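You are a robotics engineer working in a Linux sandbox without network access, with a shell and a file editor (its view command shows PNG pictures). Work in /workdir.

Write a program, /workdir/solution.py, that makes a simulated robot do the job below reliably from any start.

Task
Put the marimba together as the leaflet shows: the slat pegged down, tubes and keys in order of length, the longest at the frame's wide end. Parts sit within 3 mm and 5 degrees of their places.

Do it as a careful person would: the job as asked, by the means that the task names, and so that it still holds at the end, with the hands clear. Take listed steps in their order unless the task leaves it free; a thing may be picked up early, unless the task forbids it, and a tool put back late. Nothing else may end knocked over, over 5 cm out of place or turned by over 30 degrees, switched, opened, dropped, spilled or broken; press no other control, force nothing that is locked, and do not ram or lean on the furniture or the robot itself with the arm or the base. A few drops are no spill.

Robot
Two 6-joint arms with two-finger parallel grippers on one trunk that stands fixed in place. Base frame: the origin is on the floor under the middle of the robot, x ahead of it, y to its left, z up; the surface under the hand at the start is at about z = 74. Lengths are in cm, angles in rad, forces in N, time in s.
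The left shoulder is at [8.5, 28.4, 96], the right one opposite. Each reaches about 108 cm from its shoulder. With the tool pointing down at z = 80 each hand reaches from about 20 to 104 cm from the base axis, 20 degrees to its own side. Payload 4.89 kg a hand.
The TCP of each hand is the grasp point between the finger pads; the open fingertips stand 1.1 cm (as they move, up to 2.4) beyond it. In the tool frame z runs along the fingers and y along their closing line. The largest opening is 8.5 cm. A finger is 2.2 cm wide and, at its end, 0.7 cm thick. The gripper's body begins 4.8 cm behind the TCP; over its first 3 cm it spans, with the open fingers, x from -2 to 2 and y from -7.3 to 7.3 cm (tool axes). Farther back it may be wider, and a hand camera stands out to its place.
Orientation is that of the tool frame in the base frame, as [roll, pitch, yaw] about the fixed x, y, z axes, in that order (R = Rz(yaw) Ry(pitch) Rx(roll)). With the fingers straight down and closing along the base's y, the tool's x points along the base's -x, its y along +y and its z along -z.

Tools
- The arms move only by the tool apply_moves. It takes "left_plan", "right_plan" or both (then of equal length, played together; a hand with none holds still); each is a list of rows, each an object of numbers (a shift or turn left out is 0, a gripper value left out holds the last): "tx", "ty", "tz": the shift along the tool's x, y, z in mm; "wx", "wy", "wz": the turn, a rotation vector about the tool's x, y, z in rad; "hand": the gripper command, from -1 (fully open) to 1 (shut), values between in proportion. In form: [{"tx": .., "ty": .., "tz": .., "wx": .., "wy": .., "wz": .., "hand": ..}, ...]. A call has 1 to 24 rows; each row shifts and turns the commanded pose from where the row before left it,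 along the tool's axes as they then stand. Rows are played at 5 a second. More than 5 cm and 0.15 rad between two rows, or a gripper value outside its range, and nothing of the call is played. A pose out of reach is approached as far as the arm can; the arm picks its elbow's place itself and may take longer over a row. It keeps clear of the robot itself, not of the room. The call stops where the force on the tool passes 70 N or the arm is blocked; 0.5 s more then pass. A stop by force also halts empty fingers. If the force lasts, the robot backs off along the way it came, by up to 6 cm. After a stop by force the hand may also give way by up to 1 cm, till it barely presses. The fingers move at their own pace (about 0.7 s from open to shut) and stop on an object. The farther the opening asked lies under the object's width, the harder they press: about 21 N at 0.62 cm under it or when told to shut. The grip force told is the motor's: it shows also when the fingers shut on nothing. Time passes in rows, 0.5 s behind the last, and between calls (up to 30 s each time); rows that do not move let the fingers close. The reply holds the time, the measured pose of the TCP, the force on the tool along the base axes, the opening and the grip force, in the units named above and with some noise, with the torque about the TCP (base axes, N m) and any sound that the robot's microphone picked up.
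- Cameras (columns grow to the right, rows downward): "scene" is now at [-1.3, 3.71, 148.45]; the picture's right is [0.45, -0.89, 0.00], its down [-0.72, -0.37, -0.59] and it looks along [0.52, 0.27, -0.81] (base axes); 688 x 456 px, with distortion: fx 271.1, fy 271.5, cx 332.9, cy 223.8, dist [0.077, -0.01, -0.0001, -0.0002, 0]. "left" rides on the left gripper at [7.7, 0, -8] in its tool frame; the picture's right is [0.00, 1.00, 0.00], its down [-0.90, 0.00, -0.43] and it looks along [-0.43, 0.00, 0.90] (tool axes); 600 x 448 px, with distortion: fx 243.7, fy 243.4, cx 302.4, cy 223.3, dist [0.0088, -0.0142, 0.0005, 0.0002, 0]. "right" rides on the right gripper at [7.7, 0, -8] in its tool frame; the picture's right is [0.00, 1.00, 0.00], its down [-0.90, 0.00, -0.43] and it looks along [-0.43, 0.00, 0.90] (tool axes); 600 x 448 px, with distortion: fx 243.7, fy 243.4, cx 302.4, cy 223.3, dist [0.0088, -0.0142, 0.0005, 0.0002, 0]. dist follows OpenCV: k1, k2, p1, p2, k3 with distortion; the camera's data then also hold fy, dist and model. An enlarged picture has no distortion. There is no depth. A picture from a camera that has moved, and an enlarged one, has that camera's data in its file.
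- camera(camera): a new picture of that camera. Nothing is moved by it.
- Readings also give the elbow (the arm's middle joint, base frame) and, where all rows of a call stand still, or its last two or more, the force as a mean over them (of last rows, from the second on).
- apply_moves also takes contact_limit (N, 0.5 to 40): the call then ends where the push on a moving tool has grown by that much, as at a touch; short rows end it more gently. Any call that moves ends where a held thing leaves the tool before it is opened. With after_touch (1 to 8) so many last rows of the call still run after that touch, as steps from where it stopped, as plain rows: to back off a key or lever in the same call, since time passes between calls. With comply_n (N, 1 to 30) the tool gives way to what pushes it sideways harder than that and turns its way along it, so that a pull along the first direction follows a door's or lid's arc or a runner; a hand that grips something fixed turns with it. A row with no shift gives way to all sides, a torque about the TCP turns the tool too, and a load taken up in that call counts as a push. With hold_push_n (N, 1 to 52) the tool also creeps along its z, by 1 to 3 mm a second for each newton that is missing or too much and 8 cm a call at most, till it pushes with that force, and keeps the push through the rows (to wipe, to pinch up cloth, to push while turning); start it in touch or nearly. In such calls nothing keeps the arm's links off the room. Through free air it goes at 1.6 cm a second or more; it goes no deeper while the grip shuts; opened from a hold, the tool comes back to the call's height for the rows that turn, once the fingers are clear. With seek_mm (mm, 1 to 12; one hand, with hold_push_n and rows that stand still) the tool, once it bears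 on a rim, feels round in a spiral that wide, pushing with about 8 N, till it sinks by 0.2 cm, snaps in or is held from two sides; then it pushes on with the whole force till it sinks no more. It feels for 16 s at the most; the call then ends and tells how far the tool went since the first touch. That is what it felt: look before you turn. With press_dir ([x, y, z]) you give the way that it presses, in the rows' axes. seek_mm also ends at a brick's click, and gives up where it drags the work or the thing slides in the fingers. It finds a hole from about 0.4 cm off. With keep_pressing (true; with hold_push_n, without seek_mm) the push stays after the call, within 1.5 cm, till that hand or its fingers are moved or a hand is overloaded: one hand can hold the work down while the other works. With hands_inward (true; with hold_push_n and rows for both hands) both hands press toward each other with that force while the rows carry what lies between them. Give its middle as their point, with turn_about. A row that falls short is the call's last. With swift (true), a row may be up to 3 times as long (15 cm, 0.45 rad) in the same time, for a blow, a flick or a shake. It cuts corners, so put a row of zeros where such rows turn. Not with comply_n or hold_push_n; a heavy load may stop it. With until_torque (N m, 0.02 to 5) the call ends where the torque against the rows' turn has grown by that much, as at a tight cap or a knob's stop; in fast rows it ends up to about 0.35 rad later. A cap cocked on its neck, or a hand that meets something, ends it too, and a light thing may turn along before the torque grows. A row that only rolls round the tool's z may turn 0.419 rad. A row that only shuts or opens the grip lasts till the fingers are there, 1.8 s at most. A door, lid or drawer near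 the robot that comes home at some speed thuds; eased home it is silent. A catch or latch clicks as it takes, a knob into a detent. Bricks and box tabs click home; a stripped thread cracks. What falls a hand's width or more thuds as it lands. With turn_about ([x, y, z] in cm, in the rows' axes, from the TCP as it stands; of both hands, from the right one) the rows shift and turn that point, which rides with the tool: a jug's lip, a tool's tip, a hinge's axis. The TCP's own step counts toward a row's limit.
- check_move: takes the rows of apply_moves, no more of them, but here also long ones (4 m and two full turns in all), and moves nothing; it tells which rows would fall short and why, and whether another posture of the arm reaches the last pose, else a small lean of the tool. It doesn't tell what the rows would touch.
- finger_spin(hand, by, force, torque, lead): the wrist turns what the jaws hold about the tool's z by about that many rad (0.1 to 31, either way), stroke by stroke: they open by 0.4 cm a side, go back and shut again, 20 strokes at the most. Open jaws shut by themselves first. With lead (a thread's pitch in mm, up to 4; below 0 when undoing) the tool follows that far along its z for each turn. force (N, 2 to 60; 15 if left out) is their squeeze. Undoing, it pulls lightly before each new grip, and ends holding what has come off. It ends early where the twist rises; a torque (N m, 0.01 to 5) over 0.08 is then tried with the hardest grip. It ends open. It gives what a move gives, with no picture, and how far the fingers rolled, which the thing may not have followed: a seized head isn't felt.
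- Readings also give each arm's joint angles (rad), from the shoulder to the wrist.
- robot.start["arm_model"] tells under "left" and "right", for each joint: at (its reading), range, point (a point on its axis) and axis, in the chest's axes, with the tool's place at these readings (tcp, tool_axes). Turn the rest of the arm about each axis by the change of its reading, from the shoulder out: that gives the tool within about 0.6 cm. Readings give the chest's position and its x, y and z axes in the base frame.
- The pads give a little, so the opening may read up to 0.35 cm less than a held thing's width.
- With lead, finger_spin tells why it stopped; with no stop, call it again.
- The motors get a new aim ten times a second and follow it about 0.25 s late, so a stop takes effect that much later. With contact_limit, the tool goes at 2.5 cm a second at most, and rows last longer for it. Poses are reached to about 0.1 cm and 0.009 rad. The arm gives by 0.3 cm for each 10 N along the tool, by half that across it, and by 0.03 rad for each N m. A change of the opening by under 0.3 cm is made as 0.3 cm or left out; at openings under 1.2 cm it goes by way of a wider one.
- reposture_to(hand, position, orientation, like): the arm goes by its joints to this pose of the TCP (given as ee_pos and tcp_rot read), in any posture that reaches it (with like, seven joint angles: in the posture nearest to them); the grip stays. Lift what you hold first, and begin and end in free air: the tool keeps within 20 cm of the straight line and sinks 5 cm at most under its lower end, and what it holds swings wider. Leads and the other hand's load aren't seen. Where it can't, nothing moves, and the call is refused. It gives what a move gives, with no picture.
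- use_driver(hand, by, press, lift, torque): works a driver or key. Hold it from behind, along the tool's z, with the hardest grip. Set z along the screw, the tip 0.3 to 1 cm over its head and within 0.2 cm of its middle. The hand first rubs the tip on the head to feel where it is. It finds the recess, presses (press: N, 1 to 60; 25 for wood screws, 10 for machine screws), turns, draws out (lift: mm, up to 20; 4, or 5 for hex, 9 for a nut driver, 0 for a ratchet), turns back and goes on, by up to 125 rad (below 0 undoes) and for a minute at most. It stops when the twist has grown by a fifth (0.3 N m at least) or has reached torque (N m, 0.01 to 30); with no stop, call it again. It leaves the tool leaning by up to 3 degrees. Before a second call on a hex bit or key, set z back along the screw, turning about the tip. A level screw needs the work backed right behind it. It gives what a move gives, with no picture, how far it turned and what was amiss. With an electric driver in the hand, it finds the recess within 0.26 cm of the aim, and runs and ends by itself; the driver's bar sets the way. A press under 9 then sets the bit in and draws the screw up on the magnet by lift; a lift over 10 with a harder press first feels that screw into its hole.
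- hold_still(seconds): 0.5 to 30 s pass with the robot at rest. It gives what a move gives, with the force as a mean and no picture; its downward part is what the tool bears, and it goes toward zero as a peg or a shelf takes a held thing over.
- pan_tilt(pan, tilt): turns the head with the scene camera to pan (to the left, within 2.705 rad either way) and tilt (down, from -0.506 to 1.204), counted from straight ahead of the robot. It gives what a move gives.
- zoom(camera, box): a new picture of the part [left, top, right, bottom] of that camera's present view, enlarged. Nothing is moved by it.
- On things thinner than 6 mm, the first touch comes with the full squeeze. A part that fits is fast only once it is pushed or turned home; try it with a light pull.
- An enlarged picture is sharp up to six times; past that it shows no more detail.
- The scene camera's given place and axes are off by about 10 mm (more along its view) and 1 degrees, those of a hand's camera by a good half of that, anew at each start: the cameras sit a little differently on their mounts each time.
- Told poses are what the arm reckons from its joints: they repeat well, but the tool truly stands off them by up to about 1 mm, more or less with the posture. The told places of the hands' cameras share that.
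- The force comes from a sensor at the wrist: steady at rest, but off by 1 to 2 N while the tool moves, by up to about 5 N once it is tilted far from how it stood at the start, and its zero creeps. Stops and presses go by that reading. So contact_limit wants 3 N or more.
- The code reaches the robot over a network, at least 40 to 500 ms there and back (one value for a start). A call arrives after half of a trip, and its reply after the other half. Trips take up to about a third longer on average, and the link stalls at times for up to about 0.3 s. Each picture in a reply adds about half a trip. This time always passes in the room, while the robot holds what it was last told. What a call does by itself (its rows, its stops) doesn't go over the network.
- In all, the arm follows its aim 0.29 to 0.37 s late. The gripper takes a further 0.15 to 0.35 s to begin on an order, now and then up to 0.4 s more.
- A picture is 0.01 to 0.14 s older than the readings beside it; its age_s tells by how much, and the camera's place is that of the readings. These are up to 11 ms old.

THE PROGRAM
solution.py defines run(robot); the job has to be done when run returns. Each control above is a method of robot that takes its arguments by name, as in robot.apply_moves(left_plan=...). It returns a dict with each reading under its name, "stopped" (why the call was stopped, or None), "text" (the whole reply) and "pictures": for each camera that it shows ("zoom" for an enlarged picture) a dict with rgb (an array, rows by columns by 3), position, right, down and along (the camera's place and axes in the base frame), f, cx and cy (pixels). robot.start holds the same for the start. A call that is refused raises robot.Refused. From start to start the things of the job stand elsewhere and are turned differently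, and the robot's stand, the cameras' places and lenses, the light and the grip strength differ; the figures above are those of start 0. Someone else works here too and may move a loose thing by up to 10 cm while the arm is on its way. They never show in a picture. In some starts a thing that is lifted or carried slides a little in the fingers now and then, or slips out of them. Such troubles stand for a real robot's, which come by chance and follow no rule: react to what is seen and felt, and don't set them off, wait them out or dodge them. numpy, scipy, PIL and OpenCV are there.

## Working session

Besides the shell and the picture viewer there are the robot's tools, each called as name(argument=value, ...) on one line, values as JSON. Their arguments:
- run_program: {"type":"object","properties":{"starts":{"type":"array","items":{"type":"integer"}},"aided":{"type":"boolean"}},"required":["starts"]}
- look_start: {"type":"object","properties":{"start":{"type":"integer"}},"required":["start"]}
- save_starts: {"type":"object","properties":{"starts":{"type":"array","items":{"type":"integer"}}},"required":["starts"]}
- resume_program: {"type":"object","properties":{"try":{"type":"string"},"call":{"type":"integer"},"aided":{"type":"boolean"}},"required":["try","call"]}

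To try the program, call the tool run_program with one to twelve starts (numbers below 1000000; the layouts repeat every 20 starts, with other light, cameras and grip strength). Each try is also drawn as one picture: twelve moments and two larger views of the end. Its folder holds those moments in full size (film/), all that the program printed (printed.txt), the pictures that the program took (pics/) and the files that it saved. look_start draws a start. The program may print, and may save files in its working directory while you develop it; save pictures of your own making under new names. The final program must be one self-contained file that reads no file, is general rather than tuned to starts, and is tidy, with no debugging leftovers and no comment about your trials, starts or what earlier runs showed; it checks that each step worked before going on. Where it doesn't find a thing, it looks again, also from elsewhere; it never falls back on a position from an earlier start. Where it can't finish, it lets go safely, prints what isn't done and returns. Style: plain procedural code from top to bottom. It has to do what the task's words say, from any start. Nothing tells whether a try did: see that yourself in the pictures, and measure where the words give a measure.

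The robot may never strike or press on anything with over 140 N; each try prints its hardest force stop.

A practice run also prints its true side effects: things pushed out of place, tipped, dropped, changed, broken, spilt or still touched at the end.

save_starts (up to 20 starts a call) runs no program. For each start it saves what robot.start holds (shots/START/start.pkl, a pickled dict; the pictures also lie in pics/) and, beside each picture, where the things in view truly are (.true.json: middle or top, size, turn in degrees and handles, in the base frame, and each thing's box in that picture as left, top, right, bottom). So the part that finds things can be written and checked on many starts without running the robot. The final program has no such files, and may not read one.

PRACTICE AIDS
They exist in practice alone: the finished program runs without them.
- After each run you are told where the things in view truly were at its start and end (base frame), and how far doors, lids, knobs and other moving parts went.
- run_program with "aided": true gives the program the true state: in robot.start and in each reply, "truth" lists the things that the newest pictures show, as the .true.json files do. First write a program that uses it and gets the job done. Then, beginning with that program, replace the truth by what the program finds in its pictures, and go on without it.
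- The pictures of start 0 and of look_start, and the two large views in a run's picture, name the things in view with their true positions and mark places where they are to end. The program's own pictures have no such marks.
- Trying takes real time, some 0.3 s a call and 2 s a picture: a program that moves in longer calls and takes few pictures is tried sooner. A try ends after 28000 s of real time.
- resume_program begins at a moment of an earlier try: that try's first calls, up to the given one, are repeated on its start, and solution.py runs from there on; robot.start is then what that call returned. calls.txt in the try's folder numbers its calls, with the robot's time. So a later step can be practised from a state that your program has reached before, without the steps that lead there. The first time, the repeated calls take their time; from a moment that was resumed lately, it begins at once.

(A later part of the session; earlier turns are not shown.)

```bash
cd /workdir/dev; sed -n 20,142p p2_vision.py; cat p3_motion.py
```

```text
    tint = np.hypot(red, yellow)
    light = light - np.float32(np.percentile(light[tint <= max(0.03, tint.min())], 65))
    scarlet = ramp(red - yellow, 0.28, 0.42)
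    felt = ramp(yellow - red, -0.02, 0.03) * ramp(yellow, 0.05, 0.11) * ramp(light, -1.0, -0.7)
    wood = ramp(red - yellow, -0.02, 0.04) * ramp(red, 0.13, 0.2) * (1 - scarlet)
    bamboo = ramp(yellow - 1.6 * red, 0.02, 0.08) * ramp(yellow, 0.1, 0.22)
    return {"light": light, "red": scarlet, "felt": felt, "wood": wood, "bamboo": bamboo,
            "frame": np.minimum(felt + wood, 1), "cane": np.maximum(felt, bamboo),
            "table": ramp(tint, 0.085, 0.05) * ramp(light, -0.9, -0.65),
            "dark": ramp(red, 0.26, 0.19) * ramp(yellow, 0.17, 0.11)
            * ramp(-light - 3.5 * np.minimum(yellow, 0), 0.45, 0.75),
            "paint": np.maximum(scarlet, 0.6 * ramp(red - yellow, 0.1, 0.2)),
            "paper": ramp(yellow, -0.02, -0.07) * ramp(light, -0.7, -0.4),
            "brass": ramp(yellow - red, 0.2, 0.35),
            "beech": ramp(red, 0.04, 0.09) * ramp(yellow - red, -0.09, -0.04)
            * ramp(yellow - 1.7 * red, 0.06, 0.01) * ramp(red, 0.36, 0.29)}


def told_camera(picture):
    pose = shift(*picture["position"])
    axes = np.array([picture["right"], picture["down"], picture["along"]], float).T
    pose[:3, :3] = Rotation.from_matrix(axes).as_matrix()
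    return pose


def make_view(hand, picture, opening):
    rgb = np.asarray(picture["rgb"], np.uint8)
    told = told_camera(picture)
    return {"hand": hand, "told": told, "tool": told @ inverse(state["camera"][hand]),
            "opening": round(opening, 1), "maps": colour_maps(rgb, hand),
            "lab": cv2.cvtColor(rgb.astype(np.float32) / 255, cv2.COLOR_RGB2Lab),
            "focal": np.array([picture["f"], picture.get("fy", picture["f"])]),
            "centre": np.array([picture["cx"], picture["cy"]]),
            "dist": np.array(picture.get("dist", np.zeros(5)), float)}


def camera_of(view):
    return view["told"] @ state["mount"][view["hand"]]


def project(view, points):
    local = carry(inverse(camera_of(view)), points)
    depth = np.maximum(local[..., 2], 0.05)
    x, y = local[..., 0] / depth, local[..., 1] / depth
    k1, k2, p1, p2, k3 = view["dist"]
    square = x * x + y * y
    r = np.minimum(square, 2.8)
    gain, fade = 1 + r * (k1 + r * (k2 + r * k3)), r / np.maximum(square, 1e-9)
    bent = np.stack([x * gain + fade * (2 * p1 * x * y + p2 * (square + 2 * x * x)),
                     y * gain + fade * (2 * p2 * x * y + p1 * (square + 2 * y * y))], -1)
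    return np.clip(bent * view["focal"] + view["centre"], -20000, 20000)


def sample(image, pixels):
    pixels = pixels.astype(np.float32)
    return cv2.remap(image, pixels[..., 0], pixels[..., 1], cv2.INTER_LINEAR)


def free_pixels(view):
    """1 where the picture shows the room, 0 on the hand's own gripper and along the border."""
    known = view["hand"] in state["calibrated"]
    if view.get("free_for") != known:
        blocked = np.zeros(view["lab"].shape[:2], np.uint8)
        for corners in gripper_corners(view["opening"]):
            corners = np.c_[corners[:, :2], np.maximum(corners[:, 2], -7.6)]
            pixels = project(view, carry(view["tool"], corners)).astype(np.int32)
            cv2.fillConvexPoly(blocked, cv2.convexHull(pixels), 1)
        free = 1 - cv2.dilate(blocked, np.ones((3, 3), np.uint8), iterations=3 if known else 25)
        view["free"], view["free_for"] = np.pad(free[5:-5, 5:-5], 5).astype(np.float32), known
    return view["free"]


# ---------------------------------------------------------------- fitting shapes to edges

def match_edges(thing, view, others, width):
    """For the thing's edge points in view, the offset in pixels to the likeliest edge nearby."""
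    eye = camera_of(view)[:3, 3]
    edge = outline(thing, eye)
    edge["pixel"] = project(view, edge["point"])
    edge["crease"] = edge["wall"].any(1)
    edge["along"] = unit(project(view, edge["point"] + 0.02 * edge["tangent"]) - edge["pixel"])
    normal = edge["along"][:, ::-1] * (1, -1)
    outward = ((project(view, edge["point"] + 0.02 * edge["out"]) - edge["pixel"]) * normal).sum(1)
    edge["normal"] = normal * np.where(outward < 0, -1, 1)[:, None]
    wall = abs(((project(view, edge["point"] + edge["wall"]) - edge["pixel"]) * normal).sum(1))
    keep = sample(free_pixels(view), edge["pixel"][None])[0] > 0.99
    keep &= ~edge["crease"] | (wall > max(3, 1.5 * width))
    if keep.any():
        keep[keep] = ~hidden(edge["point"][keep], eye, [thing] + others)
    edge = {name: values[keep] for name, values in edge.items()}
    if not keep.any():
        return None

    steps = np.arange(-width - 3, width + 3.01, 0.5)
    line = edge["pixel"][:, None] + edge["normal"][:, None] * steps[:, None]
    profile = sum(sample(view["lab"], line + side * edge["along"][:, None]) for side in (-1, 0, 1)) / 3
    slope = 2 * np.linalg.norm(gaussian_filter1d(profile, 1.4, axis=1, order=1), axis=2)
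    stuff = np.zeros(slope.shape)
    for name in set(edge["stuff"]):
        stuff[edge["stuff"] == name] = sample(view["maps"][name], line[edge["stuff"] == name])
    inside, outside = np.roll(stuff, 3, axis=1), np.roll(stuff, -4, axis=1)
    plain = (edge["crease"] | edge["hole"])[:, None]
    fitting = np.where(plain, np.maximum(inside, outside) * (1 - 0.3 * outside), inside * (1 - 0.7 * outside))
    peak = (slope >= np.roll(slope, 1, 1)) & (slope >= np.roll(slope, -1, 1)) & (abs(steps) <= width)
    merit = peak * (slope > 1.0) * np.sqrt(slope) * (0.1 + fitting) * np.exp(-0.5 * (steps / width) ** 2)
    rows, best = np.arange(len(merit)), np.clip(merit.argmax(1), 1, len(steps) - 2)
    before, at, after = (slope[rows, best + i] for i in (-1, 0, 1))
    fraction = np.clip(0.5 * (before - after) / np.minimum(before - 2 * at + after, -1e-6), -0.5, 0.5)
    edge["offset"] = steps[best] + 0.5 * fraction
    edge["trust"] = ramp(merit[rows, best], 0.1, 0.7)
    return edge


def edges_seen(thing, view, width):
    group = members(thing)
    rest = all_but(thing, *(riders() if thing["kind"] == "frame" else ()))
    return [edge for member in group
            if (edge := match_edges(member, view, rest + [other for other in group if other is not member], width))]


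def support(thing, views):
    """The share of the thing's visible edges that the pictures confirm, and how many points that is."""
    edges = [edge for view in views for edge in edges_seen(thing, view, 2.0)]
# ---------------------------------------------------------------- reach and clearance

DOWN = np.diag([-1.0, 1.0, -1.0, 1.0])
SIDE = {"left": 1, "right": -1}
CLEAR_LEVEL = TABLE + PIN_TOP + 2.2


def pointing_down(x, y, z, yaw=0.0):
    return shift(x, y, z) @ turn(z=yaw) @ DOWN


def raised(pose, height):
    return shift(z=height) @ pose


def posture(hand, tool):
    """How the arm stands for a tool pose: its wrist joints, its stretch, and the wrist's twist and yaw."""
    shoulder, axis = state["shoulder"][hand], tool[:3, 2]
    wrist = tool[:3, 3] - 24.2 * axis
    x, y = (wrist - shoulder)[:2]
    bearing = np.arctan2(y, x) + SIDE[hand] * np.arcsin(13.4 / max(np.hypot(x, y), 13.4))
    hinge = np.array([-np.sin(bearing), np.cos(bearing), 0])
    link = unit(np.cross(axis, hinge))
    forearm_end = wrist - 10 * link + SIDE[hand] * 13.4 * hinge
    twist = np.arctan2(-link @ tool[:3, 1], -link @ tool[:3, 0])
    return {"joints": np.array([wrist, wrist - 10 * link, forearm_end]), "radius": np.hypot(x, y),
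            "stretch": np.linalg.norm(forearm_end - shoulder), "twist": twist,
            "yaw": bearing + twist + wrap(heading(tool) - bearing - twist)}


def strain(hand, tool):
    """0 for a comfortable posture, more toward the arm's limits, infinite beyond them."""
    arm = posture(hand, tool)
    if not (13.5 < arm["stretch"] < 80.5 and arm["radius"] > 17.5 and abs(arm["twist"]) < 2.85):
        return np.inf
    return (2 * ramp(arm["stretch"], 75, 81) + 2 * ramp(arm["stretch"], 20, 13)
            + ramp(abs(arm["twist"]), 2.3, 2.9) + 0.05 * abs(arm["twist"]))


@lru_cache(maxsize=None)
def gripper_planes(opening):
    camera = [(x, y, z) for x in (3, 10.2) for y in (-2.8, 2.8) for z in (-12, -6.8)]
    flange = [(4.5 * np.cos(a), 4.5 * np.sin(a), z) for a in np.arange(8) * np.pi / 4 for z in (-12, -24)]
    return [np.unique(ConvexHull(corners).equations.round(5), axis=0)
            for corners in gripper_corners(opening) + [camera, flange]]


def obstacles(things, around, reach=22):
    """Points of the things near a place, with copies below them, since the hand comes from above."""
    points = np.vstack([skin_of(thing) for thing in things] + state["felt"] + [np.zeros((1, 3))])
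    points = points[np.linalg.norm(points[:, :2] - around[:2], axis=1) < reach]
    points = np.vstack([points - (0, 0, drop) for drop in (0, 2.5, 5)])
    return points[points[:, 2] > TABLE - 0.1]


def clearance(tool, opening, points):
    """About how far the gripper stays from the points."""
    local = carry(inverse(tool), points)
    local = local[(abs(local[:, 1]) < 11) & (abs(local[:, 0] - 3) < 11) & (local[:, 2] < 6)]
    return min((local @ planes[:, :3].T + planes[:, 3]).max(1).min(initial=3.0)
               for planes in gripper_planes(round(opening, 1)))


def wrist_is_clear(hand, tool, points):
    joints = posture(hand, tool)["joints"]
    return (joints[:, 2].min() > TABLE + 8
            and np.linalg.norm(points[:, None] - joints, axis=2).min(initial=9) > 8)


def lowest_point(tool, opening):
    corners = np.vstack(gripper_corners(round(opening, 1)) + [(10.2, 0, -6.8)])
    return carry(tool, corners)[:, 2].min()


# ---------------------------------------------------------------- moving

def take_readings(reply):
    for hand in HANDS:
        tool = shift(*(reply[hand + "_ee_pos"] + state["bias"][hand]))
        tool[:3, :3] = Rotation.from_euler("xyz", reply[hand + "_tcp_rot"]).as_matrix()
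        state["tool"][hand] = tool
        state["opening"][hand] = float(reply[hand + "_opening"])
        state["force"][hand] = np.array(reply[hand + "_force"], float)
    load = state["load"]
    if load:
        load["thing"]["pose"] = state["tool"][load["hand"]] @ load["hold"]


def rows_between(poses):
    steps = [inverse(one) @ other for one, other in zip(poses, poses[1:])]
    return [dict(zip(("tx", "ty", "tz", "wx", "wy", "wz"), map(float, np.r_[10 * step[:3, 3], turn_of(step)])))
            for step in steps]


def play(hand, path, opening=None, **options):
    """Take the tool through the poses. Returns why it stopped short, or None."""
    for first in range(0, len(path), 24):
        poses = [state["aim"][hand]] + path[first:first + 24]
        rows = rows_between(poses)
        if opening is not None and first == 0:
            rows[0]["hand"] = float(np.clip(1 - opening / 4.25, -1, 1))
        reply = state["robot"].apply_moves(**{hand + "_plan": rows}, **options)
        take_readings(reply)
        tool, stopped = state["tool"][hand], reply["stopped"]
        miss = inverse(poses[-1]) @ tool
        if stopped and "row's line" in stopped:
            way = unit(poses[-1][:3, 3] - poses[0][:3, 3])
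            state["aim"][hand] = shift(*way * (way @ (tool - poses[-1])[:3, 3])) @ poses[-1]
            return stopped
        if stopped or np.linalg.norm(miss[:3, 3]) > 0.9 or np.linalg.norm(turn_of(miss)) > 0.06:
            state["aim"][hand] = tool
            return stopped or "the arm fell short"
        state["aim"][hand] = poses[-1]
    return None


def line(hand, start, end, step=4.0):
    """Poses from start to end, turning the way round that the wrist allows and skirting the arm's foot."""
    yaws = [posture(hand, pose)["yaw"] for pose in (start, end)]
    tilts = [turn(z=-yaw) @ shift(*-pose[:3, 3]) @ pose for yaw, pose in zip(yaws, (start, end))]
    swing, way = turn_of(inverse(tilts[0]) @ tilts[1]), end[:3, 3] - start[:3, 3]
    count = int(max(np.linalg.norm(way) / step, (abs(yaws[1] - yaws[0]) + np.linalg.norm(swing)) / 0.13)) + 1
    foot = state["shoulder"][hand][:2]
    least = min(26, *(np.linalg.norm(pose[:2, 3] - foot) for pose in (start, end)))
    while True:
        poses = []
        for part in np.arange(count + 1) / count:
            place = start[:3, 3] + part * way
            place[:2] = foot + unit(place[:2] - foot) * max(least, np.linalg.norm(place[:2] - foot))
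            poses.append(shift(*place) @ turn(z=yaws[0] + part * (yaws[1] - yaws[0])) @ tilts[0]
                         @ turn(*part * swing))
        if np.linalg.norm(np.diff(poses, axis=0)[:, :3, 3], axis=1).max() < 4.8 or count > 200:
            return poses[1:]
        count += 3


def slide(hand, target, step=2.0, **options):
    return play(hand, line(hand, state["aim"][hand], target, step) + [target] * 2, **options)


def set_opening(hand, opening):
    play(hand, [state["aim"][hand]] * 4, opening)


def settle_at(hand, target, span):
    """Bring the tool exactly to the target; span is how far from it the points lie that matter."""
    for attempt in range(5):
        offset = target[:3, 3] - state["tool"][hand][:3, 3]
        swing = turn_of(target @ inverse(state["tool"][hand]))
        if np.linalg.norm((offset + np.cross(swing, span)) * (1, 1, 0.3), axis=1).max() < 0.045 + 0.01 * attempt:
            return
        aim = state["aim"][hand]
        if slide(hand, shift(*aim[:3, 3] + offset) @ turn(*swing) @ shift(*-aim[:3, 3]) @ aim, 1.0):
            return


def underside(hand, tool):
    """The level of the lowest point of the hand and of what it holds."""
    low, load = lowest_point(tool, 1.5), state["load"]
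    if load and load["hand"] == hand:
        low = min(low, skin_of({**load["thing"], "pose": tool @ load["hold"]})[:, 2].min())
    return low


def passes_leaflet(hand, path):
    """Whether the hand, its load and its wrist stay off the leaflet all the way."""
    load = state["load"]
    for leaflet in things_of("leaflet"):
        points = skin_of(leaflet)
        tree = cKDTree(points)
        for tool in path:
            if clearance(tool, 8.5, points) < 1.5 or not wrist_is_clear(hand, tool, points):
                return False
            if load and tree.query(skin_of({**load["thing"], "pose": tool @ load["hold"]})[::4])[0].min() < 2.5:
                return False
    return True


def travel(hand, target, opening=None):
    """Go up, across above everything on the table, and down to the target. True on arrival."""
    start = state["aim"][hand]
    ends = [raised(pose, max(0, CLEAR_LEVEL - underside(hand, pose))) for pose in (start, target)]
    routes = []
    for detour in ((0, 0, 0), (0, 0, 4), (-10, 0, 0), (-20, 0, 0), (-10, 0, 8), (0, 0, 17)):
        stops = [ends[0], shift(*detour) @ ends[0], shift(*detour) @ ends[1], ends[1]] if any(detour) else ends
        across = [raised(pose, max(0, CLEAR_LEVEL - underside(hand, pose)))
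                  for one, other in zip(stops, stops[1:]) for pose in line(hand, one, other)]
        faults = 2 * (not passes_leaflet(hand, across)) + any(np.isinf(strain(hand, pose)) for pose in across)
        routes.append((faults, across))
        if not faults:
            break
    up = line(hand, start, ends[0], 2.5) + [ends[0]]
    rest = min(routes, key=lambda route: route[0])[1] + [ends[1]] + line(hand, ends[1], target, 2.5) + [target] * 2
    if opening is not None and underside(hand, start) < CLEAR_LEVEL - 0.5:
        return not (play(hand, up) or play(hand, rest, opening))
    return not play(hand, up + rest, opening)


def park(hand):
    x, y, _ = state["shoulder"][hand]
    place = pointing_down(x + 24, y + SIDE[hand] * 18, TABLE + 38)
    if np.linalg.norm((place - state["tool"][hand])[:3, 3]) > 3:
        travel(hand, place)


def give_room(hand):
    """Take the other hand out of the way."""
    park(HANDS[1 - HANDS.index(hand)])
```

```bash
cd /workdir/dev; cat p4_watch.py p5_plan.py
```

```text
# ---------------------------------------------------------------- keeping track of the table

CALIBRATION_STOPS = ((0, 0, 33, 0.0), (0, -4, 27, 1.1), (0, 4, 27, -1.1), (-4, 0, 22, 0.0))
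SURVEY_STOPS = ((-12, 28), (13, 34), (-6, 48))


def look(hand):
    reply = state["robot"].camera(camera=hand)
    view = make_view(hand, reply["pictures"][hand], state["opening"][hand])
    if hand in state["calibrated"]:
        note_bare_table(view)
    dev_view(view, reply)  #D
    return view


def look_down_on(hand, x, y, height=33, yaw=0.0):
    """A view from above a place, or from as near to that as the arm gets."""
    foot = state["shoulder"][hand][:2]
    outward = np.array([x, y]) - foot
    place = foot + unit(outward) * np.clip(np.linalg.norm(outward), 24, 82)
    give_room(hand)
    travel(hand, pointing_down(*place, TABLE + height, yaw), None if state["load"] else 8.5)
    return look(hand)


def nearer_hand(y):
    return "left" if y > 0 else "right"


def the_frame():
    return things_of("frame")[0]


def loose_things():
    held = [state["load"]["thing"]] if state["load"] else []
    return [thing for thing in all_but(*riders(), *held) if thing["kind"] not in ("frame", "leaflet")]


def forget(*things):
    state["things"] = all_but(*things)


def calibrate(hand, gaze):
    """Find the frame and the slat, and by them the mount of the hand's camera. Returns the views."""
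    for x, y in ((-6, 0), (0, 0), (-4, 15), (-4, -15), (8, 0), (-4, 35), (-4, -35)):
        views = [look_down_on(hand, gaze[0] + x, gaze[1] + y)]
        for kind in ("frame", "slat"):
            find(kind, views)
        marks = things_of("frame") + things_of("slat")
        if things_of("frame"):
            centre = np.mean([mark["pose"][:2, 3] for mark in marks], axis=0)
            views += [look_down_on(hand, *(centre + stop[:2]), *stop[2:]) for stop in CALIBRATION_STOPS[1:]]
            if fit_mount(hand, views):
                return views
        log("calibration failed", hand, len(marks))  #D
        forget(*marks)
        state["mount"][hand] = np.eye(4)
    return None


def survey(gaze):
    """Calibrate both cameras and find everything on the table."""
    views = []
    for hand in HANDS:
        own = calibrate(hand, gaze)
        if own is None:
            return False
        for view in own:
            note_bare_table(view)
        gaze = the_frame()["pose"][:2, 3]
        views += own + [look_down_on(hand, gaze[0] + x, gaze[1] + SIDE[hand] * y) for x, y in SURVEY_STOPS]
    for kind in ("slat", "tube", "block", "peg", "key"):
        find(kind, views)
    things = state["things"]
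    fit(things, views, [0.3 * thing["leeway"] * (1, 1, 0, 0, 0, 1) for thing in things], (3, 2, 1.5), hands=HANDS)
    find_leaflet(views)
    dev_world()  #D
    return True


def search(kinds, near):
    """Look for what is missing, first around a place and then all over the table."""
    stops = [(near[0] + x, near[1] + y, 33, yaw) for x, y, yaw in ((0, 0, 0), (5, -9, 0.8), (5, 9, -0.8), (-12, 0, 0))]
    centre = state["centre"]
    stops += [(centre[0] + x, centre[1] + y, 33, 0) for y in (48, 24, 0, -24, -48) for x in (-12, 14)]
    views = []
    for stop in stops:
        if not any(missing_ranks(kind) for kind in kinds):
            break
        views = views[-2:] + [look_down_on(nearer_hand(stop[1]), *stop)]
        if things_of("frame"):
            kinds = set(kinds) | {thing["kind"] for thing in drop_moved_things(views[-1])}
        for kind in kinds:
            find(kind, views)
        log("search", kinds, stop, [missing_ranks(kind) for kind in kinds])  #D
    dev_world()  #D


def drop_moved_things(view, target=None):
    """Forget and return the loose things that the view shows to be no longer where they were."""
    moved = []
    for thing in loose_things():
        far = np.linalg.norm(middle_of(thing) - camera_of(view)[:3, 3]) > 48
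        share, count = (1, 0) if far else support(thing, [view])
        if thing is not target and (count < 40 or share > 0.7):
            continue
        before = thing["pose"]
        fit([thing], [view], [0.4 * thing["leeway"]], (6, 4, 2, 1.5))
        share, count = support(thing, [view])
        log("  review", thing["kind"], thing["rank"], share, count, (thing["pose"] - before)[:3, 3], dev_error(thing))  #D
        if share < (0.6 if thing is target else 0.4) or np.linalg.norm((thing["pose"] - before)[:3, 3]) > 0.8:
            moved.append(thing)
        elif thing is not target and share < 0.7:
            thing["pose"] = before
    forget(*moved)
    return moved


def table_is_as_known(view, target):
    """Check the things in view; any that have been moved are found again."""
    moved = drop_moved_things(view, target)
    kinds = {thing["kind"] for thing in moved}
    if moved:
        log("MOVED", [(thing["kind"], thing["rank"]) for thing in moved])  #D
        search(kinds, middle_of(moved[0]))
    return not moved


def frame_is_as_known(view):
    """Fit the frame to the view; if it has been moved, find it again."""
    frame = the_frame()
    before = frame["pose"] = levelled(frame["pose"])
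    fit([frame], [view], [(0.3, 0.3, 0.1, 0.003, 0.003, 0.01)], (6, 4, 2, 1.5), [before @ shift(z=12)])
    share = support(frame, [view])[0]
    log("  frame", share, (frame["pose"] - before)[:3, 3], dev_error(frame))  #D
    if share < 0.5:
        forget(frame)
        search(["frame"], before[:3, 3])
        if not things_of("frame"):
            raise Stuck("the frame cannot be found")
    for rider in riders():
        rider["pose"] = the_frame()["pose"] @ rider["seat"]
    return share >= 0.5


def holding():
    load = state["load"]
    return bool(load) and state["opening"][load["hand"]] > 0.35 * WIDTH[load["thing"]["kind"]]


def locate_load(view):
    """Measure how the held thing sits between the fingers, where it may have slid or swung."""
    load = state["load"]
    thing, pads = load["thing"], view["tool"] @ shift(z=1.8)
    firm, sliding, free = ((0.05, 0.04, 0.04, 0.004, 0.012, 0.01), (0.2, 0.04, 0.4, 0.004, 0.012, 0.01),
                           (0.4, 0.05, 0.3, 0.02, 0.15, 0.02))
    starts = [(0, 0, firm), (0, 0, sliding)] + [
        (slid, swung, free) for swung in (0, 0.1, -0.1, 0.22, -0.22, 0.4, -0.4, 0.65, -0.65, 1, -1)
        for slid in (0, 0.7, -0.7)]
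    best = (0, None)
    for index, (slid, swung, leeway) in enumerate(starts):
        thing["pose"] = pads @ shift(x=slid) @ turn(y=swung) @ inverse(pads) @ view["tool"] @ load["hold"]
        fit([thing], [view], [leeway], (12, 8, 5, 3, 1.5) if index else (4, 2, 1.5), [pads])
        share, count = support(thing, [view])
        log("    load start", index, share, count, (inverse(view["tool"]) @ thing["pose"] - load["hold"])[:3, 3], turn_of(inverse(view["tool"]) @ thing["pose"] @ inverse(load["hold"])) * 100)  #D
        if count >= 20 and share > best[0] + (0.03, 0.05, 0.1)[min(index, 3) - 1]:
            best = share, inverse(view["tool"]) @ thing["pose"]
        if index >= 2 and best[0] > 0.72:
            break
    if best[0] > 0.5:
        load["hold"] = best[1]
    thing["pose"] = view["tool"] @ load["hold"]
    log("  load", best[0], dev_error(thing))  #D
    return best[0] > 0.5


# ---------------------------------------------------------------- planning a move

def holds(thing):
    """Ways to hold a thing: (cost, its pose in the tool's axes, how far short of its seat it is let go)."""
    kind, tip = thing["kind"], fingertip(WIDTH[thing["kind"]])
    ways = []
    if kind in BARS:
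        offsets = (2.4, 7.2) if kind == "slat" else np.arange(0, key_length(thing["rank"]) / 2 - 1.1, 1.2)
        for offset in {way * offset for offset in offsets for way in (-1, 1)}:
            for slant in (0, 0.15, -0.15, 0.3, -0.3):
                tool = shift(offset, 0, 0.18 + np.sin(abs(slant))) @ turn(y=slant) @ DOWN @ shift(z=-tip)
                ways.append((0.3 * abs(offset) + 0.08 * offset ** 2 + 8 * abs(slant), inverse(tool), 0))
        return sorted(ways, key=lambda way: way[0])
    top, depth = (PEG_LONG, 1.3) if kind == "peg" else (tube_length(thing["rank"]), 1.15)
    lying = lean(thing["pose"]) > 0.9
    for slant in (-0.52, -0.65, -0.79, -0.92, -1.05) if lying else (0, 0.2, -0.2, 0.4, -0.4):
        lead = min(0.8, 1.2 * abs(slant), 0.6 / np.cos(slant) - 1.1 if lying and kind == "peg" else 1)
        tool = shift(z=top - depth) @ turn(y=slant) @ DOWN @ shift(lead * np.sign(slant), 0, -tip)
        short = max(0, depth + (1.1 - lead) * np.sin(abs(slant)) - 1.55)
        ways.append((3 * abs(slant + 0.75 * lying), inverse(tool), short))
    if lying:
        grip, beyond = (top - 0.85, 0.6) if kind == "peg" else ((top - TUBE_NECK) / 2, 1.0)
        for slant in (np.pi / 2, -np.pi / 2):
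            ways.append((1, inverse(shift(z=grip) @ turn(y=slant) @ DOWN @ shift(z=beyond - tip)), 0))
    return sorted(ways, key=lambda way: way[0])


def stances(kind, pose, hold, points, margins):
    """Tool poses that hold a thing at a pose with room for the gripper: (cost, tool, opening)."""
    found = []
    for spin in np.linspace(0, 2 * np.pi, 2 if kind in BARS else 24, endpoint=False):
        tool = pose @ turn(z=spin) @ inverse(hold)
        lift = TABLE + 0.12 - lowest_point(tool, WIDTH[kind])
        if tool[2, 2] > -0.45 or abs(tool[2, 1]) > (0.5 if kind in BARS else 0.12) or lift > 0.4:
            continue
        tool = raised(tool, max(lift, 0))
        near = points[points[:, 2] > lowest_point(tool, WIDTH[kind]) - 0.05]
        for margin in margins:
            gap = clearance(tool, WIDTH[kind] + margin, near)
            if gap > 0.1:
                found.append((4 * ramp(gap, 1.2, 0) ** 2 + 0.6 * ramp(gap, 3, 0) + 1.5 - margin, tool,
                              WIDTH[kind] + margin))
    return found


def best_stance(hand, found, pose, points):
    """The cheapest stance that the arm reaches, down at the pose and lifted clear above it."""
    rated = [(cost + max(strain(hand, tool), strain(hand, raised(tool, max(CLEAR_LEVEL - pose[2, 3], 8)))),
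              tool, opening) for cost, tool, opening in found]
    for stance in sorted(rated, key=lambda stance: stance[0]):
        if np.isfinite(stance[0]) and wrist_is_clear(hand, stance[1], points):
            return stance
    return np.inf, None, None


def where(place):
    return the_frame()["pose"] @ place["seat"] if "seat" in place else place["spot"]


def plan_move(thing, place, ignored=()):
    """The best hand, hold and stance for bringing a thing straight to a place, or None."""
    kind, goal, others = thing["kind"], where(place), all_but(thing, *ignored)
    here, there = obstacles(others, middle_of(thing), 40), obstacles(others, goal[:3, 3], 40)
    best = {"cost": np.inf}
    for cost, hold, short in holds(thing):
        if cost >= best["cost"]:
            break
        picks = stances(kind, thing["pose"], hold, here, (1.5, 1.0, 0.6))
        puts = stances(kind, raised(goal, short), hold, there, (0.9,)) if picks else []
        for hand in HANDS:
            pick, put = best_stance(hand, picks, thing["pose"], here), best_stance(hand, puts, goal, there)
            total = cost + pick[0] + put[0] + 4 * thing["failed"].count(hand) - 0.6
            if total < best["cost"]:
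                best = {"cost": total, "hand": hand, "thing": thing, "place": place, "hold": hold, "short": short,
                        "grip": inverse(thing["pose"]) @ pick[1], "opening": pick[2]}
    return best if np.isfinite(best["cost"]) else None


def free_spots(thing):
    """Places on bare table where a thing could rest meanwhile, the roomiest and handiest first."""
    free = cv2.morphologyEx(state["bare"].astype(np.uint8), cv2.MORPH_CLOSE, np.ones((5, 5), np.uint8))
    for other in all_but(thing):
        free[cells_of(skin_of(other))] = 0
    room = CELL * cv2.distanceTransform(np.pad(free[1:-1, 1:-1], 1), cv2.DIST_L2, 3)
    if thing["kind"] in BARS:
        rests = [(0, turn(z=angle) @ shift(z=TABLE)) for angle in np.arange(6) * np.pi / 6]
    else:
        rests = [(0 if thing["kind"] == "tube" else 6, shift(z=TABLE))]
        if lean(thing["pose"]) > 0.9:
            rests += [(3, turn(z=angle) @ lying_pose(thing["kind"], thing["rank"])) for angle in np.arange(8) * np.pi / 4]
    grid = ground_grid(0)[::12, ::12].reshape(-1, 3)
    handy = sum(ramp(abs(np.linalg.norm(grid[:, :2] - state["shoulder"][hand][:2], axis=1) - 55), 15, 35)
                for hand in HANDS)
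    spots = []
    for cost, rest in rests:
        points = carry(rest, skin(thing["kind"], thing["rank"])[::3])
        gaps = room[cells_of(grid[:, None] + points)].min(1)
        costs = np.where(gaps > 2, cost + 3 * handy - np.minimum(gaps, 8), np.inf)
        for _ in range(6):
            index = costs.argmin()
            if np.isfinite(costs[index]):
                spots.append((costs[index], {"spot": shift(*grid[index]) @ rest}))
            costs[np.linalg.norm(grid - grid[index], axis=1) < 9] = np.inf
    return [place for _, place in sorted(spots, key=lambda spot: spot[0])]


def plan_detour(thing, place):
    """A move that makes the straight one possible: of the thing to a free spot, or of a neighbour aside."""
    for spot in free_spots(thing):
        plan = plan_move(thing, spot)
        if plan and plan_move(new_thing(thing["kind"], thing["rank"], spot["spot"]), place, [thing]):
            return plan
    tree = cKDTree(skin_of(thing))
    neighbours = [(tree.query(skin_of(other))[0].min(), other) for other in loose_things()
                  if other is not thing and other["kind"] in WIDTH]
    for gap, other in sorted(neighbours, key=lambda pair: pair[0]):
        for spot in free_spots(other) if gap < 7 else ():
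            if tree.query(spot["spot"][:3, 3])[0] > 12 and (plan := plan_move(other, spot)):
                return plan
    return None
```

```bash
cd /workdir/dev; cat p6_job.py devhooks.py build.sh lg.sh
```

```text
# ---------------------------------------------------------------- picking up and putting down

NUDGES = ((0, 0), (0, 0), (0.15, 0), (-0.15, 0), (0, 0.15), (0, -0.15), (0.3, 0), (-0.3, 0), (0, 0))


def pick_up(plan):
    """Come down on the thing, looking twice on the way, and grip it. True if it is in the hand."""
    hand, thing = plan["hand"], plan["thing"]
    give_room(hand)
    if not travel(hand, raised(thing["pose"] @ plan["grip"], 8), plan["opening"]):
        thing["failed"].append(hand)
        return False
    for last in (False, True):
        if not table_is_as_known(look(hand), thing):
            return False
        grip = thing["pose"] @ plan["grip"]
        height = 0 if last else skin_of(thing)[:, 2].max() + 1 - lowest_point(grip, plan["opening"])
        slide(hand, raised(grip, state["aim"][hand][2, 3] - grip[2, 3]))
        stopped = slide(hand, raised(grip, min(height, 8)), 0.3 if last else 0.5, contact_limit=6)
        if stopped and state["tool"][hand][2, 3] > grip[2, 3] + 0.25:
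            log("BUMP", stopped, state["tool"][hand][:3, 3], grip[:3, 3])  #D
            thing["failed"].append(hand)
            slide(hand, raised(state["aim"][hand], 8))
            table_is_as_known(look(hand), thing)
            return False
    if stopped:
        slide(hand, raised(state["aim"][hand], 0.3))
    miss = (inverse(state["tool"][hand]) @ grip)[:3, 3]
    set_opening(hand, 0)
    log("  gripped", state["opening"][hand], miss, state["force"][hand])  #D
    if not -0.45 < state["opening"][hand] - WIDTH[thing["kind"]] < 0.7:
        set_opening(hand, plan["opening"])
        slide(hand, raised(state["aim"][hand], 8))
        return False
    state["load"] = {"hand": hand, "thing": thing, "hold": shift(miss[0], 0, miss[2]) @ plan["hold"],
                     "short": plan["short"], "from": {"spot": thing["pose"]}}
    slide(hand, raised(state["aim"][hand], 3), 0.8)
    return True


def entry_depth(thing, place):
    """How far above its seat a thing begins to engage."""
    if "spot" in place:
        return 0
    return {"slat": 0, "peg": PEG_SHAFT, "tube": tube_length(thing["rank"]) - TUBE_NECK,
            "key": PIN_TOP - FELT_TOP}[thing["kind"]]


def guide_points(thing):
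    """The points of a thing that have to meet the frame's holes or pins."""
    x = {"slat": PEG_HOLE, "key": rail_offset(station(thing["rank"]))}.get(thing["kind"], 0)
    return np.array([(-x, 0, 0), (x, 0, 0)], float)


def misfit(thing, goal):
    """How far a thing is from a pose: sideways, in height, and in lean."""
    local = inverse(goal) @ thing["pose"]
    points = guide_points(thing)
    apart = min((carry(local, points) - points[::way] for way in (1, -1)), key=np.linalg.norm)
    return np.linalg.norm(apart[:, :2], axis=1).max(), abs(apart[:, 2]).max(), np.arccos(min(local[2, 2], 1))


def height_above(goal):
    return state["load"]["thing"]["pose"][2, 3] - goal[2, 3]


def hover(goal, height):
    """Bring the held thing exactly above a pose."""
    load = state["load"]
    pose = raised(goal, height)
    tool = pose @ inverse(load["hold"])
    aim = state["aim"][load["hand"]]
    drop = aim[2, 3] - tool[2, 3]
    if drop > 1:
        stopped = slide(load["hand"], raised(tool, drop)) or slide(load["hand"], tool, 0.5, contact_limit=6)
    else:
        stopped = (drop < -0.3 and slide(load["hand"], raised(aim, -drop), 0.8)) or slide(load["hand"], tool, 1.0)
    if stopped:
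        return False
    settle_at(load["hand"], tool, carry(pose, guide_points(load["thing"])) - tool[:3, 3])
    log("  hover", height, misfit(load["thing"], pose))  #D
    return holding()


def lower(goal, height, step, limit):
    """Go straight down till the held thing is that high above a pose. False if it meets something first."""
    hand = state["load"]["hand"]
    drop = height_above(goal) - height
    stopped = drop > 0 and slide(hand, raised(state["aim"][hand], -drop), step, contact_limit=limit)
    log("  lower", height, height_above(goal), state["force"][hand], str(stopped)[:30])  #D
    return not stopped


def slat_hole(view, goal):
    """The goal, shifted by as much as the slat lies off its own place there."""
    slat = things_of("slat")[0]
    for widths in ((5, 3, 1.5), (24, 16, 10, 5, 3, 1.5)):
        fit([slat], [view], [(0.3, 0.3, 0.02, 0, 0.001, 0.015)], widths, [slat["pose"]])
        if support(slat, [view])[0] > 0.6:
            break
    slat["seat"] = inverse(the_frame()["pose"]) @ slat["pose"]
    x = (inverse(the_frame()["pose"]) @ goal)[0, 3]
    hole = carry(slat["pose"], (x * np.sign(slat["seat"][0, 0]), 0, 0))
    offset = hole - carry(the_frame()["pose"], (x, 0, CROSSBAR_TOP))
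    log("  slat hole", offset, support(slat, [view]))  #D
    return shift(*offset[:2]) @ goal


def learn_from_touch(goal, height):
    """A touch tells how high the held thing is; the picture leaves that open along the line of sight."""
    load = state["load"]
    tool, error = state["tool"][load["hand"]], height - height_above(goal)
    sight = load["thing"]["pose"][:3, 3] - carry(tool, CAMERA_IN_TOOL)
    if 0.1 < abs(error) < 0.5:
        load["thing"]["pose"] = shift(*sight * 0.8 * error / sight[2]) @ load["thing"]["pose"]
        load["hold"] = inverse(tool) @ load["thing"]["pose"]


def feed_peg(goal, offset):
    """Put the peg's tip into the slat, draw the slat over the crossbar's hole, and push the peg down."""
    load = state["load"]
    hand = load["hand"]
    if not lower(goal, PEG_SHAFT - 0.55, 0.1, 3) and height_above(goal) > PEG_SHAFT - 0.45:
        learn_from_touch(goal, PEG_SHAFT)
        return False
    if np.linalg.norm(offset) > 0.05:
        slide(hand, shift(*offset) @ state["aim"][hand], 0.15)
    if not lower(goal, load["short"] - 0.1, 0.12, 4) and holding() and height_above(goal) > PEG_SHAFT - 1.2:
        play(hand, [state["aim"][hand]] * 4, hold_push_n=9, seek_mm=2, press_dir=(-state["aim"][hand][2, :3]).tolist())
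        log("  seek", height_above(goal), dev_last()[:60])  #D
    return height_above(goal) < PEG_SHAFT - 1.2


def feed(goal, entry):
    """Lower the slat, a tube or a key onto its seat. False if it meets something on the way."""
    if entry and not lower(goal, entry - 0.8, 0.1, 3):
        if state["load"]["thing"]["kind"] == "tube":
            learn_from_touch(goal, entry)
        return False
    if lower(goal, 0.5, 0.45 if entry > 2 else 0.2, 6):
        lower(goal, -0.15, 0.1, 3)
    return height_above(goal) < 0.8


def bring_home(place, spin):
    """From above the place, look, line up and lower the held thing. True once it sits there."""
    load = state["load"]
    hand, thing = load["hand"], load["thing"]
    kind, entry = thing["kind"], entry_depth(thing, place)
    tries = 0
    for _ in range(len(NUDGES)):
        view = look(hand)
        if not (holding() and locate_load(view)) or ("seat" in place and not frame_is_as_known(view)):
            return False
        goal = where(place) @ spin
        mouth = slat_hole(view, goal) if "seat" in place and kind not in BARS else goal
        sideways, upward, tilt = misfit(thing, goal)
        log("  misfit", sideways, upward, tilt, (inverse(mouth) @ thing["pose"])[:3, 3])  #D
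        if upward < 0.3 and sideways < (0.07 + 0.03 * tries if kind == "slat" else 0.28):
            return True
        high = height_above(goal) > entry + 3 and "seat" in place
        if not hover(mouth @ shift(*NUDGES[tries * (kind != "slat")]), entry + 0.7):
            return False
        if high:
            continue
        if "spot" in place:
            lower(goal, -0.3, 0.1, 3)
            return True
        down = feed_peg(goal, (goal - mouth)[:3, 3]) if kind == "peg" else feed(goal, entry)
        tries += 1
        if down and kind not in BARS:
            return True
        if not down:
            slide(hand, raised(state["aim"][hand], entry + 0.8 - height_above(goal)), 0.8)
    return False


def let_go(opening):
    hand = state["load"]["hand"]
    state["load"] = None
    set_opening(hand, opening)
    play(hand, [raised(state["aim"][hand], height) for height in (0.4, 0.9, 1.5, 2.2, 3, 4.5, 6, 8, 8, 8)])
    return hand


def put_down(place):
    """Carry the held thing to a place and leave it there. False if it is not there in the end."""
    load = state["load"]
    hand, thing = load["hand"], load["thing"]
    for _ in range(3):
        goal = where(place)
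        points = obstacles(all_but(thing), goal[:3, 3], 40)
        found = stances(thing["kind"], raised(goal, load["short"]), load["hold"], points, (0.9,))
        cost, tool, opening = best_stance(hand, found, goal, points)
        if np.isinf(cost) or not holding():
            return False
        spin = turn(z=heading(inverse(goal) @ tool @ load["hold"]))
        give_room(hand)
        arrived = travel(hand, raised(tool, max(CLEAR_LEVEL - underside(hand, tool), 0)))
        if arrived and bring_home(place, spin) and holding():
            thing["pose"] = raised(where(place) @ spin, max(height_above(where(place)), 0) * ("seat" in place))
            let_go(opening)
            return True
    return False


def press_peg(hand, peg, goal):
    """Push a peg that stands proud down with the shut fingers."""
    hold = inverse(shift(z=PEG_LONG) @ DOWN @ shift(z=-fingertip(0)))
    points = obstacles(all_but(peg), goal[:3, 3], 40)
    found = stances("peg", goal, hold, points, (0,))
    hand = min(HANDS, key=lambda other: best_stance(other, found, goal, points)[0] + (other != hand))
    tool = best_stance(hand, found, goal, points)[1]
    give_room(hand)
    if tool is not None and travel(hand, raised(tool, PEG_SHAFT), 0):
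        slide(hand, raised(tool, -0.2), 0.2, contact_limit=5)
        for force in (12, 30, 48):
            if state["tool"][hand][2, 3] > tool[2, 3] + 0.05:
                play(hand, [state["aim"][hand]] * 8, hold_push_n=force)
        log("  pressed", state["tool"][hand][2, 3] - tool[2, 3])  #D
        peg["pose"] = raised(goal, max(0, state["tool"][hand][2, 3] - tool[2, 3]))
        slide(hand, raised(tool, 7))
        set_opening(hand, 4)
    return hand


def check_seat(thing, place, view):
    """Fit a thing where it was put and count it as seated if it is well within the tolerance."""
    goal = where(place)
    leeway = (0.2, 0.2, 0.1, 0.01, 0.02, 0.02) if thing["kind"] in BARS else (0.05, 0.05, 0.2, 0.01, 0.01, 0)
    fit([thing], [view], [leeway], (7, 4, 2, 1.5), [thing["pose"] @ shift(z=entry_depth(thing, place))])
    share = support(thing, [view])[0]
    sideways, upward, tilt = misfit(thing, goal)
    seated = share > 0.5 and sideways < 0.3 and upward < 0.25 and tilt < 0.07
    log("  SEATED" if seated else "  NOT SEATED", thing["kind"], thing["rank"], share, sideways, upward, tilt, dev_error(thing))  #D
    thing["seat"] = inverse(the_frame()["pose"]) @ thing["pose"] if seated else None
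    thing["leeway"], thing["seen"] = LOOSE, share > 0.5
    if share <= 0.5:
        forget(thing)
    return seated


def carry_out(plan):
    """Make the planned move and see what came of it."""
    hand, thing, place = plan["hand"], plan["thing"], plan["place"]
    log("PLAN", thing["kind"], thing["rank"], hand, plan["cost"], plan["opening"], list(place), dev_pose(thing["pose"] @ plan["grip"]), plan["hold"][:3, 3])  #D
    if not pick_up(plan):
        return
    if not put_down(place):
        thing["failed"].append(hand)
        empty_hand()
    elif "seat" in place:
        view = look(hand)
        if frame_is_as_known(view) and not check_seat(thing, place, view) and thing["kind"] == "peg":
            sideways, upward, tilt = misfit(thing, where(place))
            if thing["seen"] and sideways < 0.3 and upward < PEG_SHAFT - SLAT_THICK and tilt < 0.15:
                check_seat(thing, place, look(press_peg(hand, thing, where(place))))


def empty_hand():
    """Set the held thing down on the table; if it has slipped out, find where it went."""
    load = state["load"]
    hand, thing = load["hand"], load["thing"]
    log("EMPTY HAND", holding())  #D
    load["short"] = 0
    for place in free_spots(thing)[:12] if holding() else ():
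        if holding() and put_down(place):
            return
    if holding():
        tool = load["from"]["spot"] @ inverse(load["hold"])
        travel(hand, raised(tool, 8))
        slide(hand, tool, 0.3, contact_limit=4)
    where_lost = middle_of(thing)
    let_go(WIDTH[thing["kind"]] + 1)
    forget(thing)
    search([thing["kind"]], where_lost)


# ---------------------------------------------------------------- the job

def steps():
    """The leaflet's steps in their order."""
    slat_top = CROSSBAR_TOP + SLAT_THICK
    rows = [("the slat", "slat", 0, 0, CROSSBAR_TOP)]
    rows += [(f"the peg at the {end} end", "peg", 0, side * PEG_HOLE, slat_top - PEG_SHAFT)
             for end, side in (("wide", -1), ("narrow", 1))]
    rows += [(f"tube {rank + 1}", "tube", rank, station(rank), slat_top + TUBE_NECK - tube_length(rank))
             for rank in range(7)]
    rows += [(f"key {rank + 1}", "key", rank, station(rank), FELT_TOP) for rank in range(7)]
    return [{"name": name, "kind": kind, "rank": rank, "seat": shift(x, 0, z) @ turn(z=np.pi / 2 * (kind == "key"))}
            for name, kind, rank, x, z in rows]


def rider_at(step):
    for rider in riders():
        if rider["kind"] == step["kind"] and abs(rider["seat"][0, 3] - step["seat"][0, 3]) < 1:
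            return rider
    return None


def open_steps():
    return [step for step in steps() if rider_at(step) is None]


def attempt(step):
    """One try at a step, or at a move that prepares it."""
    def candidates():
        return [thing for thing in loose_things() if (thing["kind"], thing["rank"]) == (step["kind"], step["rank"])]

    if not candidates():
        search([step["kind"]], state["centre"])
    if not candidates():
        raise Stuck(f"{step['name']} cannot be found")
    plans = [plan for thing in candidates() if (plan := plan_move(thing, step))]
    plans = plans or [plan for thing in candidates() if (plan := plan_detour(thing, step))]
    if not plans:
        raise Stuck(f"{step['name']} cannot be gripped where it lies")
    carry_out(min(plans, key=lambda plan: plan["cost"]))


def inspect(kind):
    """Look over the frame and check again all things of a kind that sit on it."""
    for _ in range(2):
        x, y = the_frame()["pose"][:2, 3]
        view = look_down_on(nearer_hand(y), x + 3, y, 30)
        if frame_is_as_known(view):
            for step in steps():
                if step["kind"] == kind and rider_at(step):
                    check_seat(rider_at(step), step, view)
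            return


def assemble():
    tries = {}
    while todo := open_steps():
        step = todo[0]
        tries[step["name"]] = tries.get(step["name"], 0) + 1
        if tries[step["name"]] > 10:
            raise Stuck(f"{step['name']} does not go into its place")
        attempt(step)
        if all(other["kind"] != step["kind"] for other in open_steps()):
            inspect(step["kind"])


def set_up(robot):
    start = robot.start
    state.clear()
    state.update(robot=robot, things=[], felt=[], load=None, calibrated=set(), white={}, tool={}, opening={},
                 force={}, camera={}, shoulder={}, bias={hand: np.zeros(3) for hand in HANDS},
                 mount={hand: np.eye(4) for hand in HANDS}, bare=np.zeros(ground_grid(0).shape[:2], bool))
    take_readings(start)
    chest = shift(*start["chest position"])
    chest[:3, :3] = np.array(start["chest axes"], float).T
    for hand in HANDS:
        tool, told = state["tool"][hand], told_camera(start["pictures"][hand])
        state["camera"][hand] = inverse(tool) @ told
        state["camera"][hand][:3, 3] = CAMERA_IN_TOOL
        state["bias"][hand] = told[:3, 3] - carry(tool, CAMERA_IN_TOOL)
        state["shoulder"][hand] = carry(chest, start["arm_model"][hand]["point"][0])
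    take_readings(start)
    state["aim"] = dict(state["tool"])
    head = told_camera(start["pictures"]["scene"])
    state["centre"] = head[:3, 3] + head[:3, 2] * (TABLE - head[2, 3]) / head[2, 2]


def run(robot):
    set_up(robot)
    try:
        if not survey(state["centre"]):
            raise Stuck("the frame cannot be found")
        assemble()
    except (Stuck, robot.Refused) as trouble:
        print("Stopped:", trouble)
        if state["load"]:
            empty_hand()
    for hand in HANDS:
        park(hand)
    left_over = [step["name"] for step in open_steps()]
    print("Not done: " + ", ".join(left_over) if left_over else "The marimba is put together.")


# ---- dev hooks
import pickle as _pk, time as _tm, traceback as _tb
_D = {"n": 0, "truth": {}, "last": None, "t0": _tm.process_time(), "calls": 0}
_NAMES=['longest','second longest','third longest','middle','third shortest','second shortest','shortest']
def _f(a):
    if isinstance(a,(float,np.floating)): return f"{a:.2f}"
    if isinstance(a,(np.ndarray,tuple,list)): return "["+" ".join(_f(x) for x in a)+"]"
    return str(a)
def log(*a): print(f"{_D['calls']}/{_D['n']}", *[_f(x) for x in a])
def dev_last(): return str(_D["last"]["stopped"])
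def dev_pose(T): return np.r_[T[:3,3],heading(T),lean(T)]
def dev_error(t):
    name={'frame':'marimba frame','slat':'tube slat','peg':'slat peg','tube':_NAMES[t['rank']]+' bamboo tube','key':_NAMES[t['rank']]+' marimba key'}.get(t['kind'])
    c=[middle_of(t)-q['centre'] for q in _D["truth"] if q['name']==name]
    return "err"+_f(min(c,key=np.linalg.norm)) if c else ""
def dev_world():
    log("WORLD", " ".join(f"{t['kind'][0]}{t['rank']}({middle_of(t)[0]:.1f},{middle_of(t)[1]:.1f}{',LYING' if lean(t['pose'])>.5 else ''})" for t in state["things"] if t["seat"] is None), len(state["things"]))
def dev_view(view, reply):
    _D["n"] += 1; _D["calls"] += 1
    if reply.get("truth"): _D["truth"] = reply["truth"]
    p=dict(reply["pictures"][view["hand"]]); p["png"]=cv2.imencode(".png",np.asarray(p.pop("rgb"),np.uint8))[1]
    st={k:v for k,v in state.items() if k!="robot"}; st["bare"]=np.packbits(st["bare"])
    _pk.dump({"picture":p,"hand":view["hand"],"state":st,"truth":_D["truth"],"call":_D["calls"]},open(f"v{_D['n']:03d}.pkl","wb"))
_take = take_readings
def take_readings(reply):
    if reply is not state["robot"].start: _D["calls"] += 1
    _D["last"] = reply
    if reply.get("truth"): _D["truth"] = reply["truth"]
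    if "left_ee_pos" not in reply: log("NO READINGS", list(reply)); return
    _take(reply)
_play = play
def play(hand, path, opening=None, **options):
    r = _play(hand, path, opening, **options)
    if r and "row's line" not in r and "seek_mm" not in options: log("STOP", hand, r[:150], dev_pose(state["tool"][hand]), dev_pose(path[-1]), state["opening"][hand], state["force"][hand])
    return r
_run = run
def run(robot):
    try: _run(robot)
    except Exception: print(_tb.format_exc())
    log("END sim", _D["last"]["time_s"], "cpu", _tm.process_time()-_D["t0"])
    print(" " * 3000)
#!/bin/bash
# build.sh dev|final
cd /workdir/dev
if [ "$1" = final ]; then cat p[0-9]_*.py | grep -v '  #D$' > ../solution.py; else cat p[0-9]_*.py devhooks.py $2 > ../solution.py; fi
python3 -m py_compile ../solution.py && wc -l ../solution.py
#!/bin/bash
# lg.sh run from to [extra exclude]
grep -v "load start\|review\|  found${4:+\|$4}" /workdir/runs/$1*/printed.txt | awk -F/ -v a=$2 -v b=$3 '$1+0>=a && $1+0<=b' | sed 's/   / /; s/stopped in row/row/; s/\([ [-]\)0\./\1./g' | cut -c1-170
```

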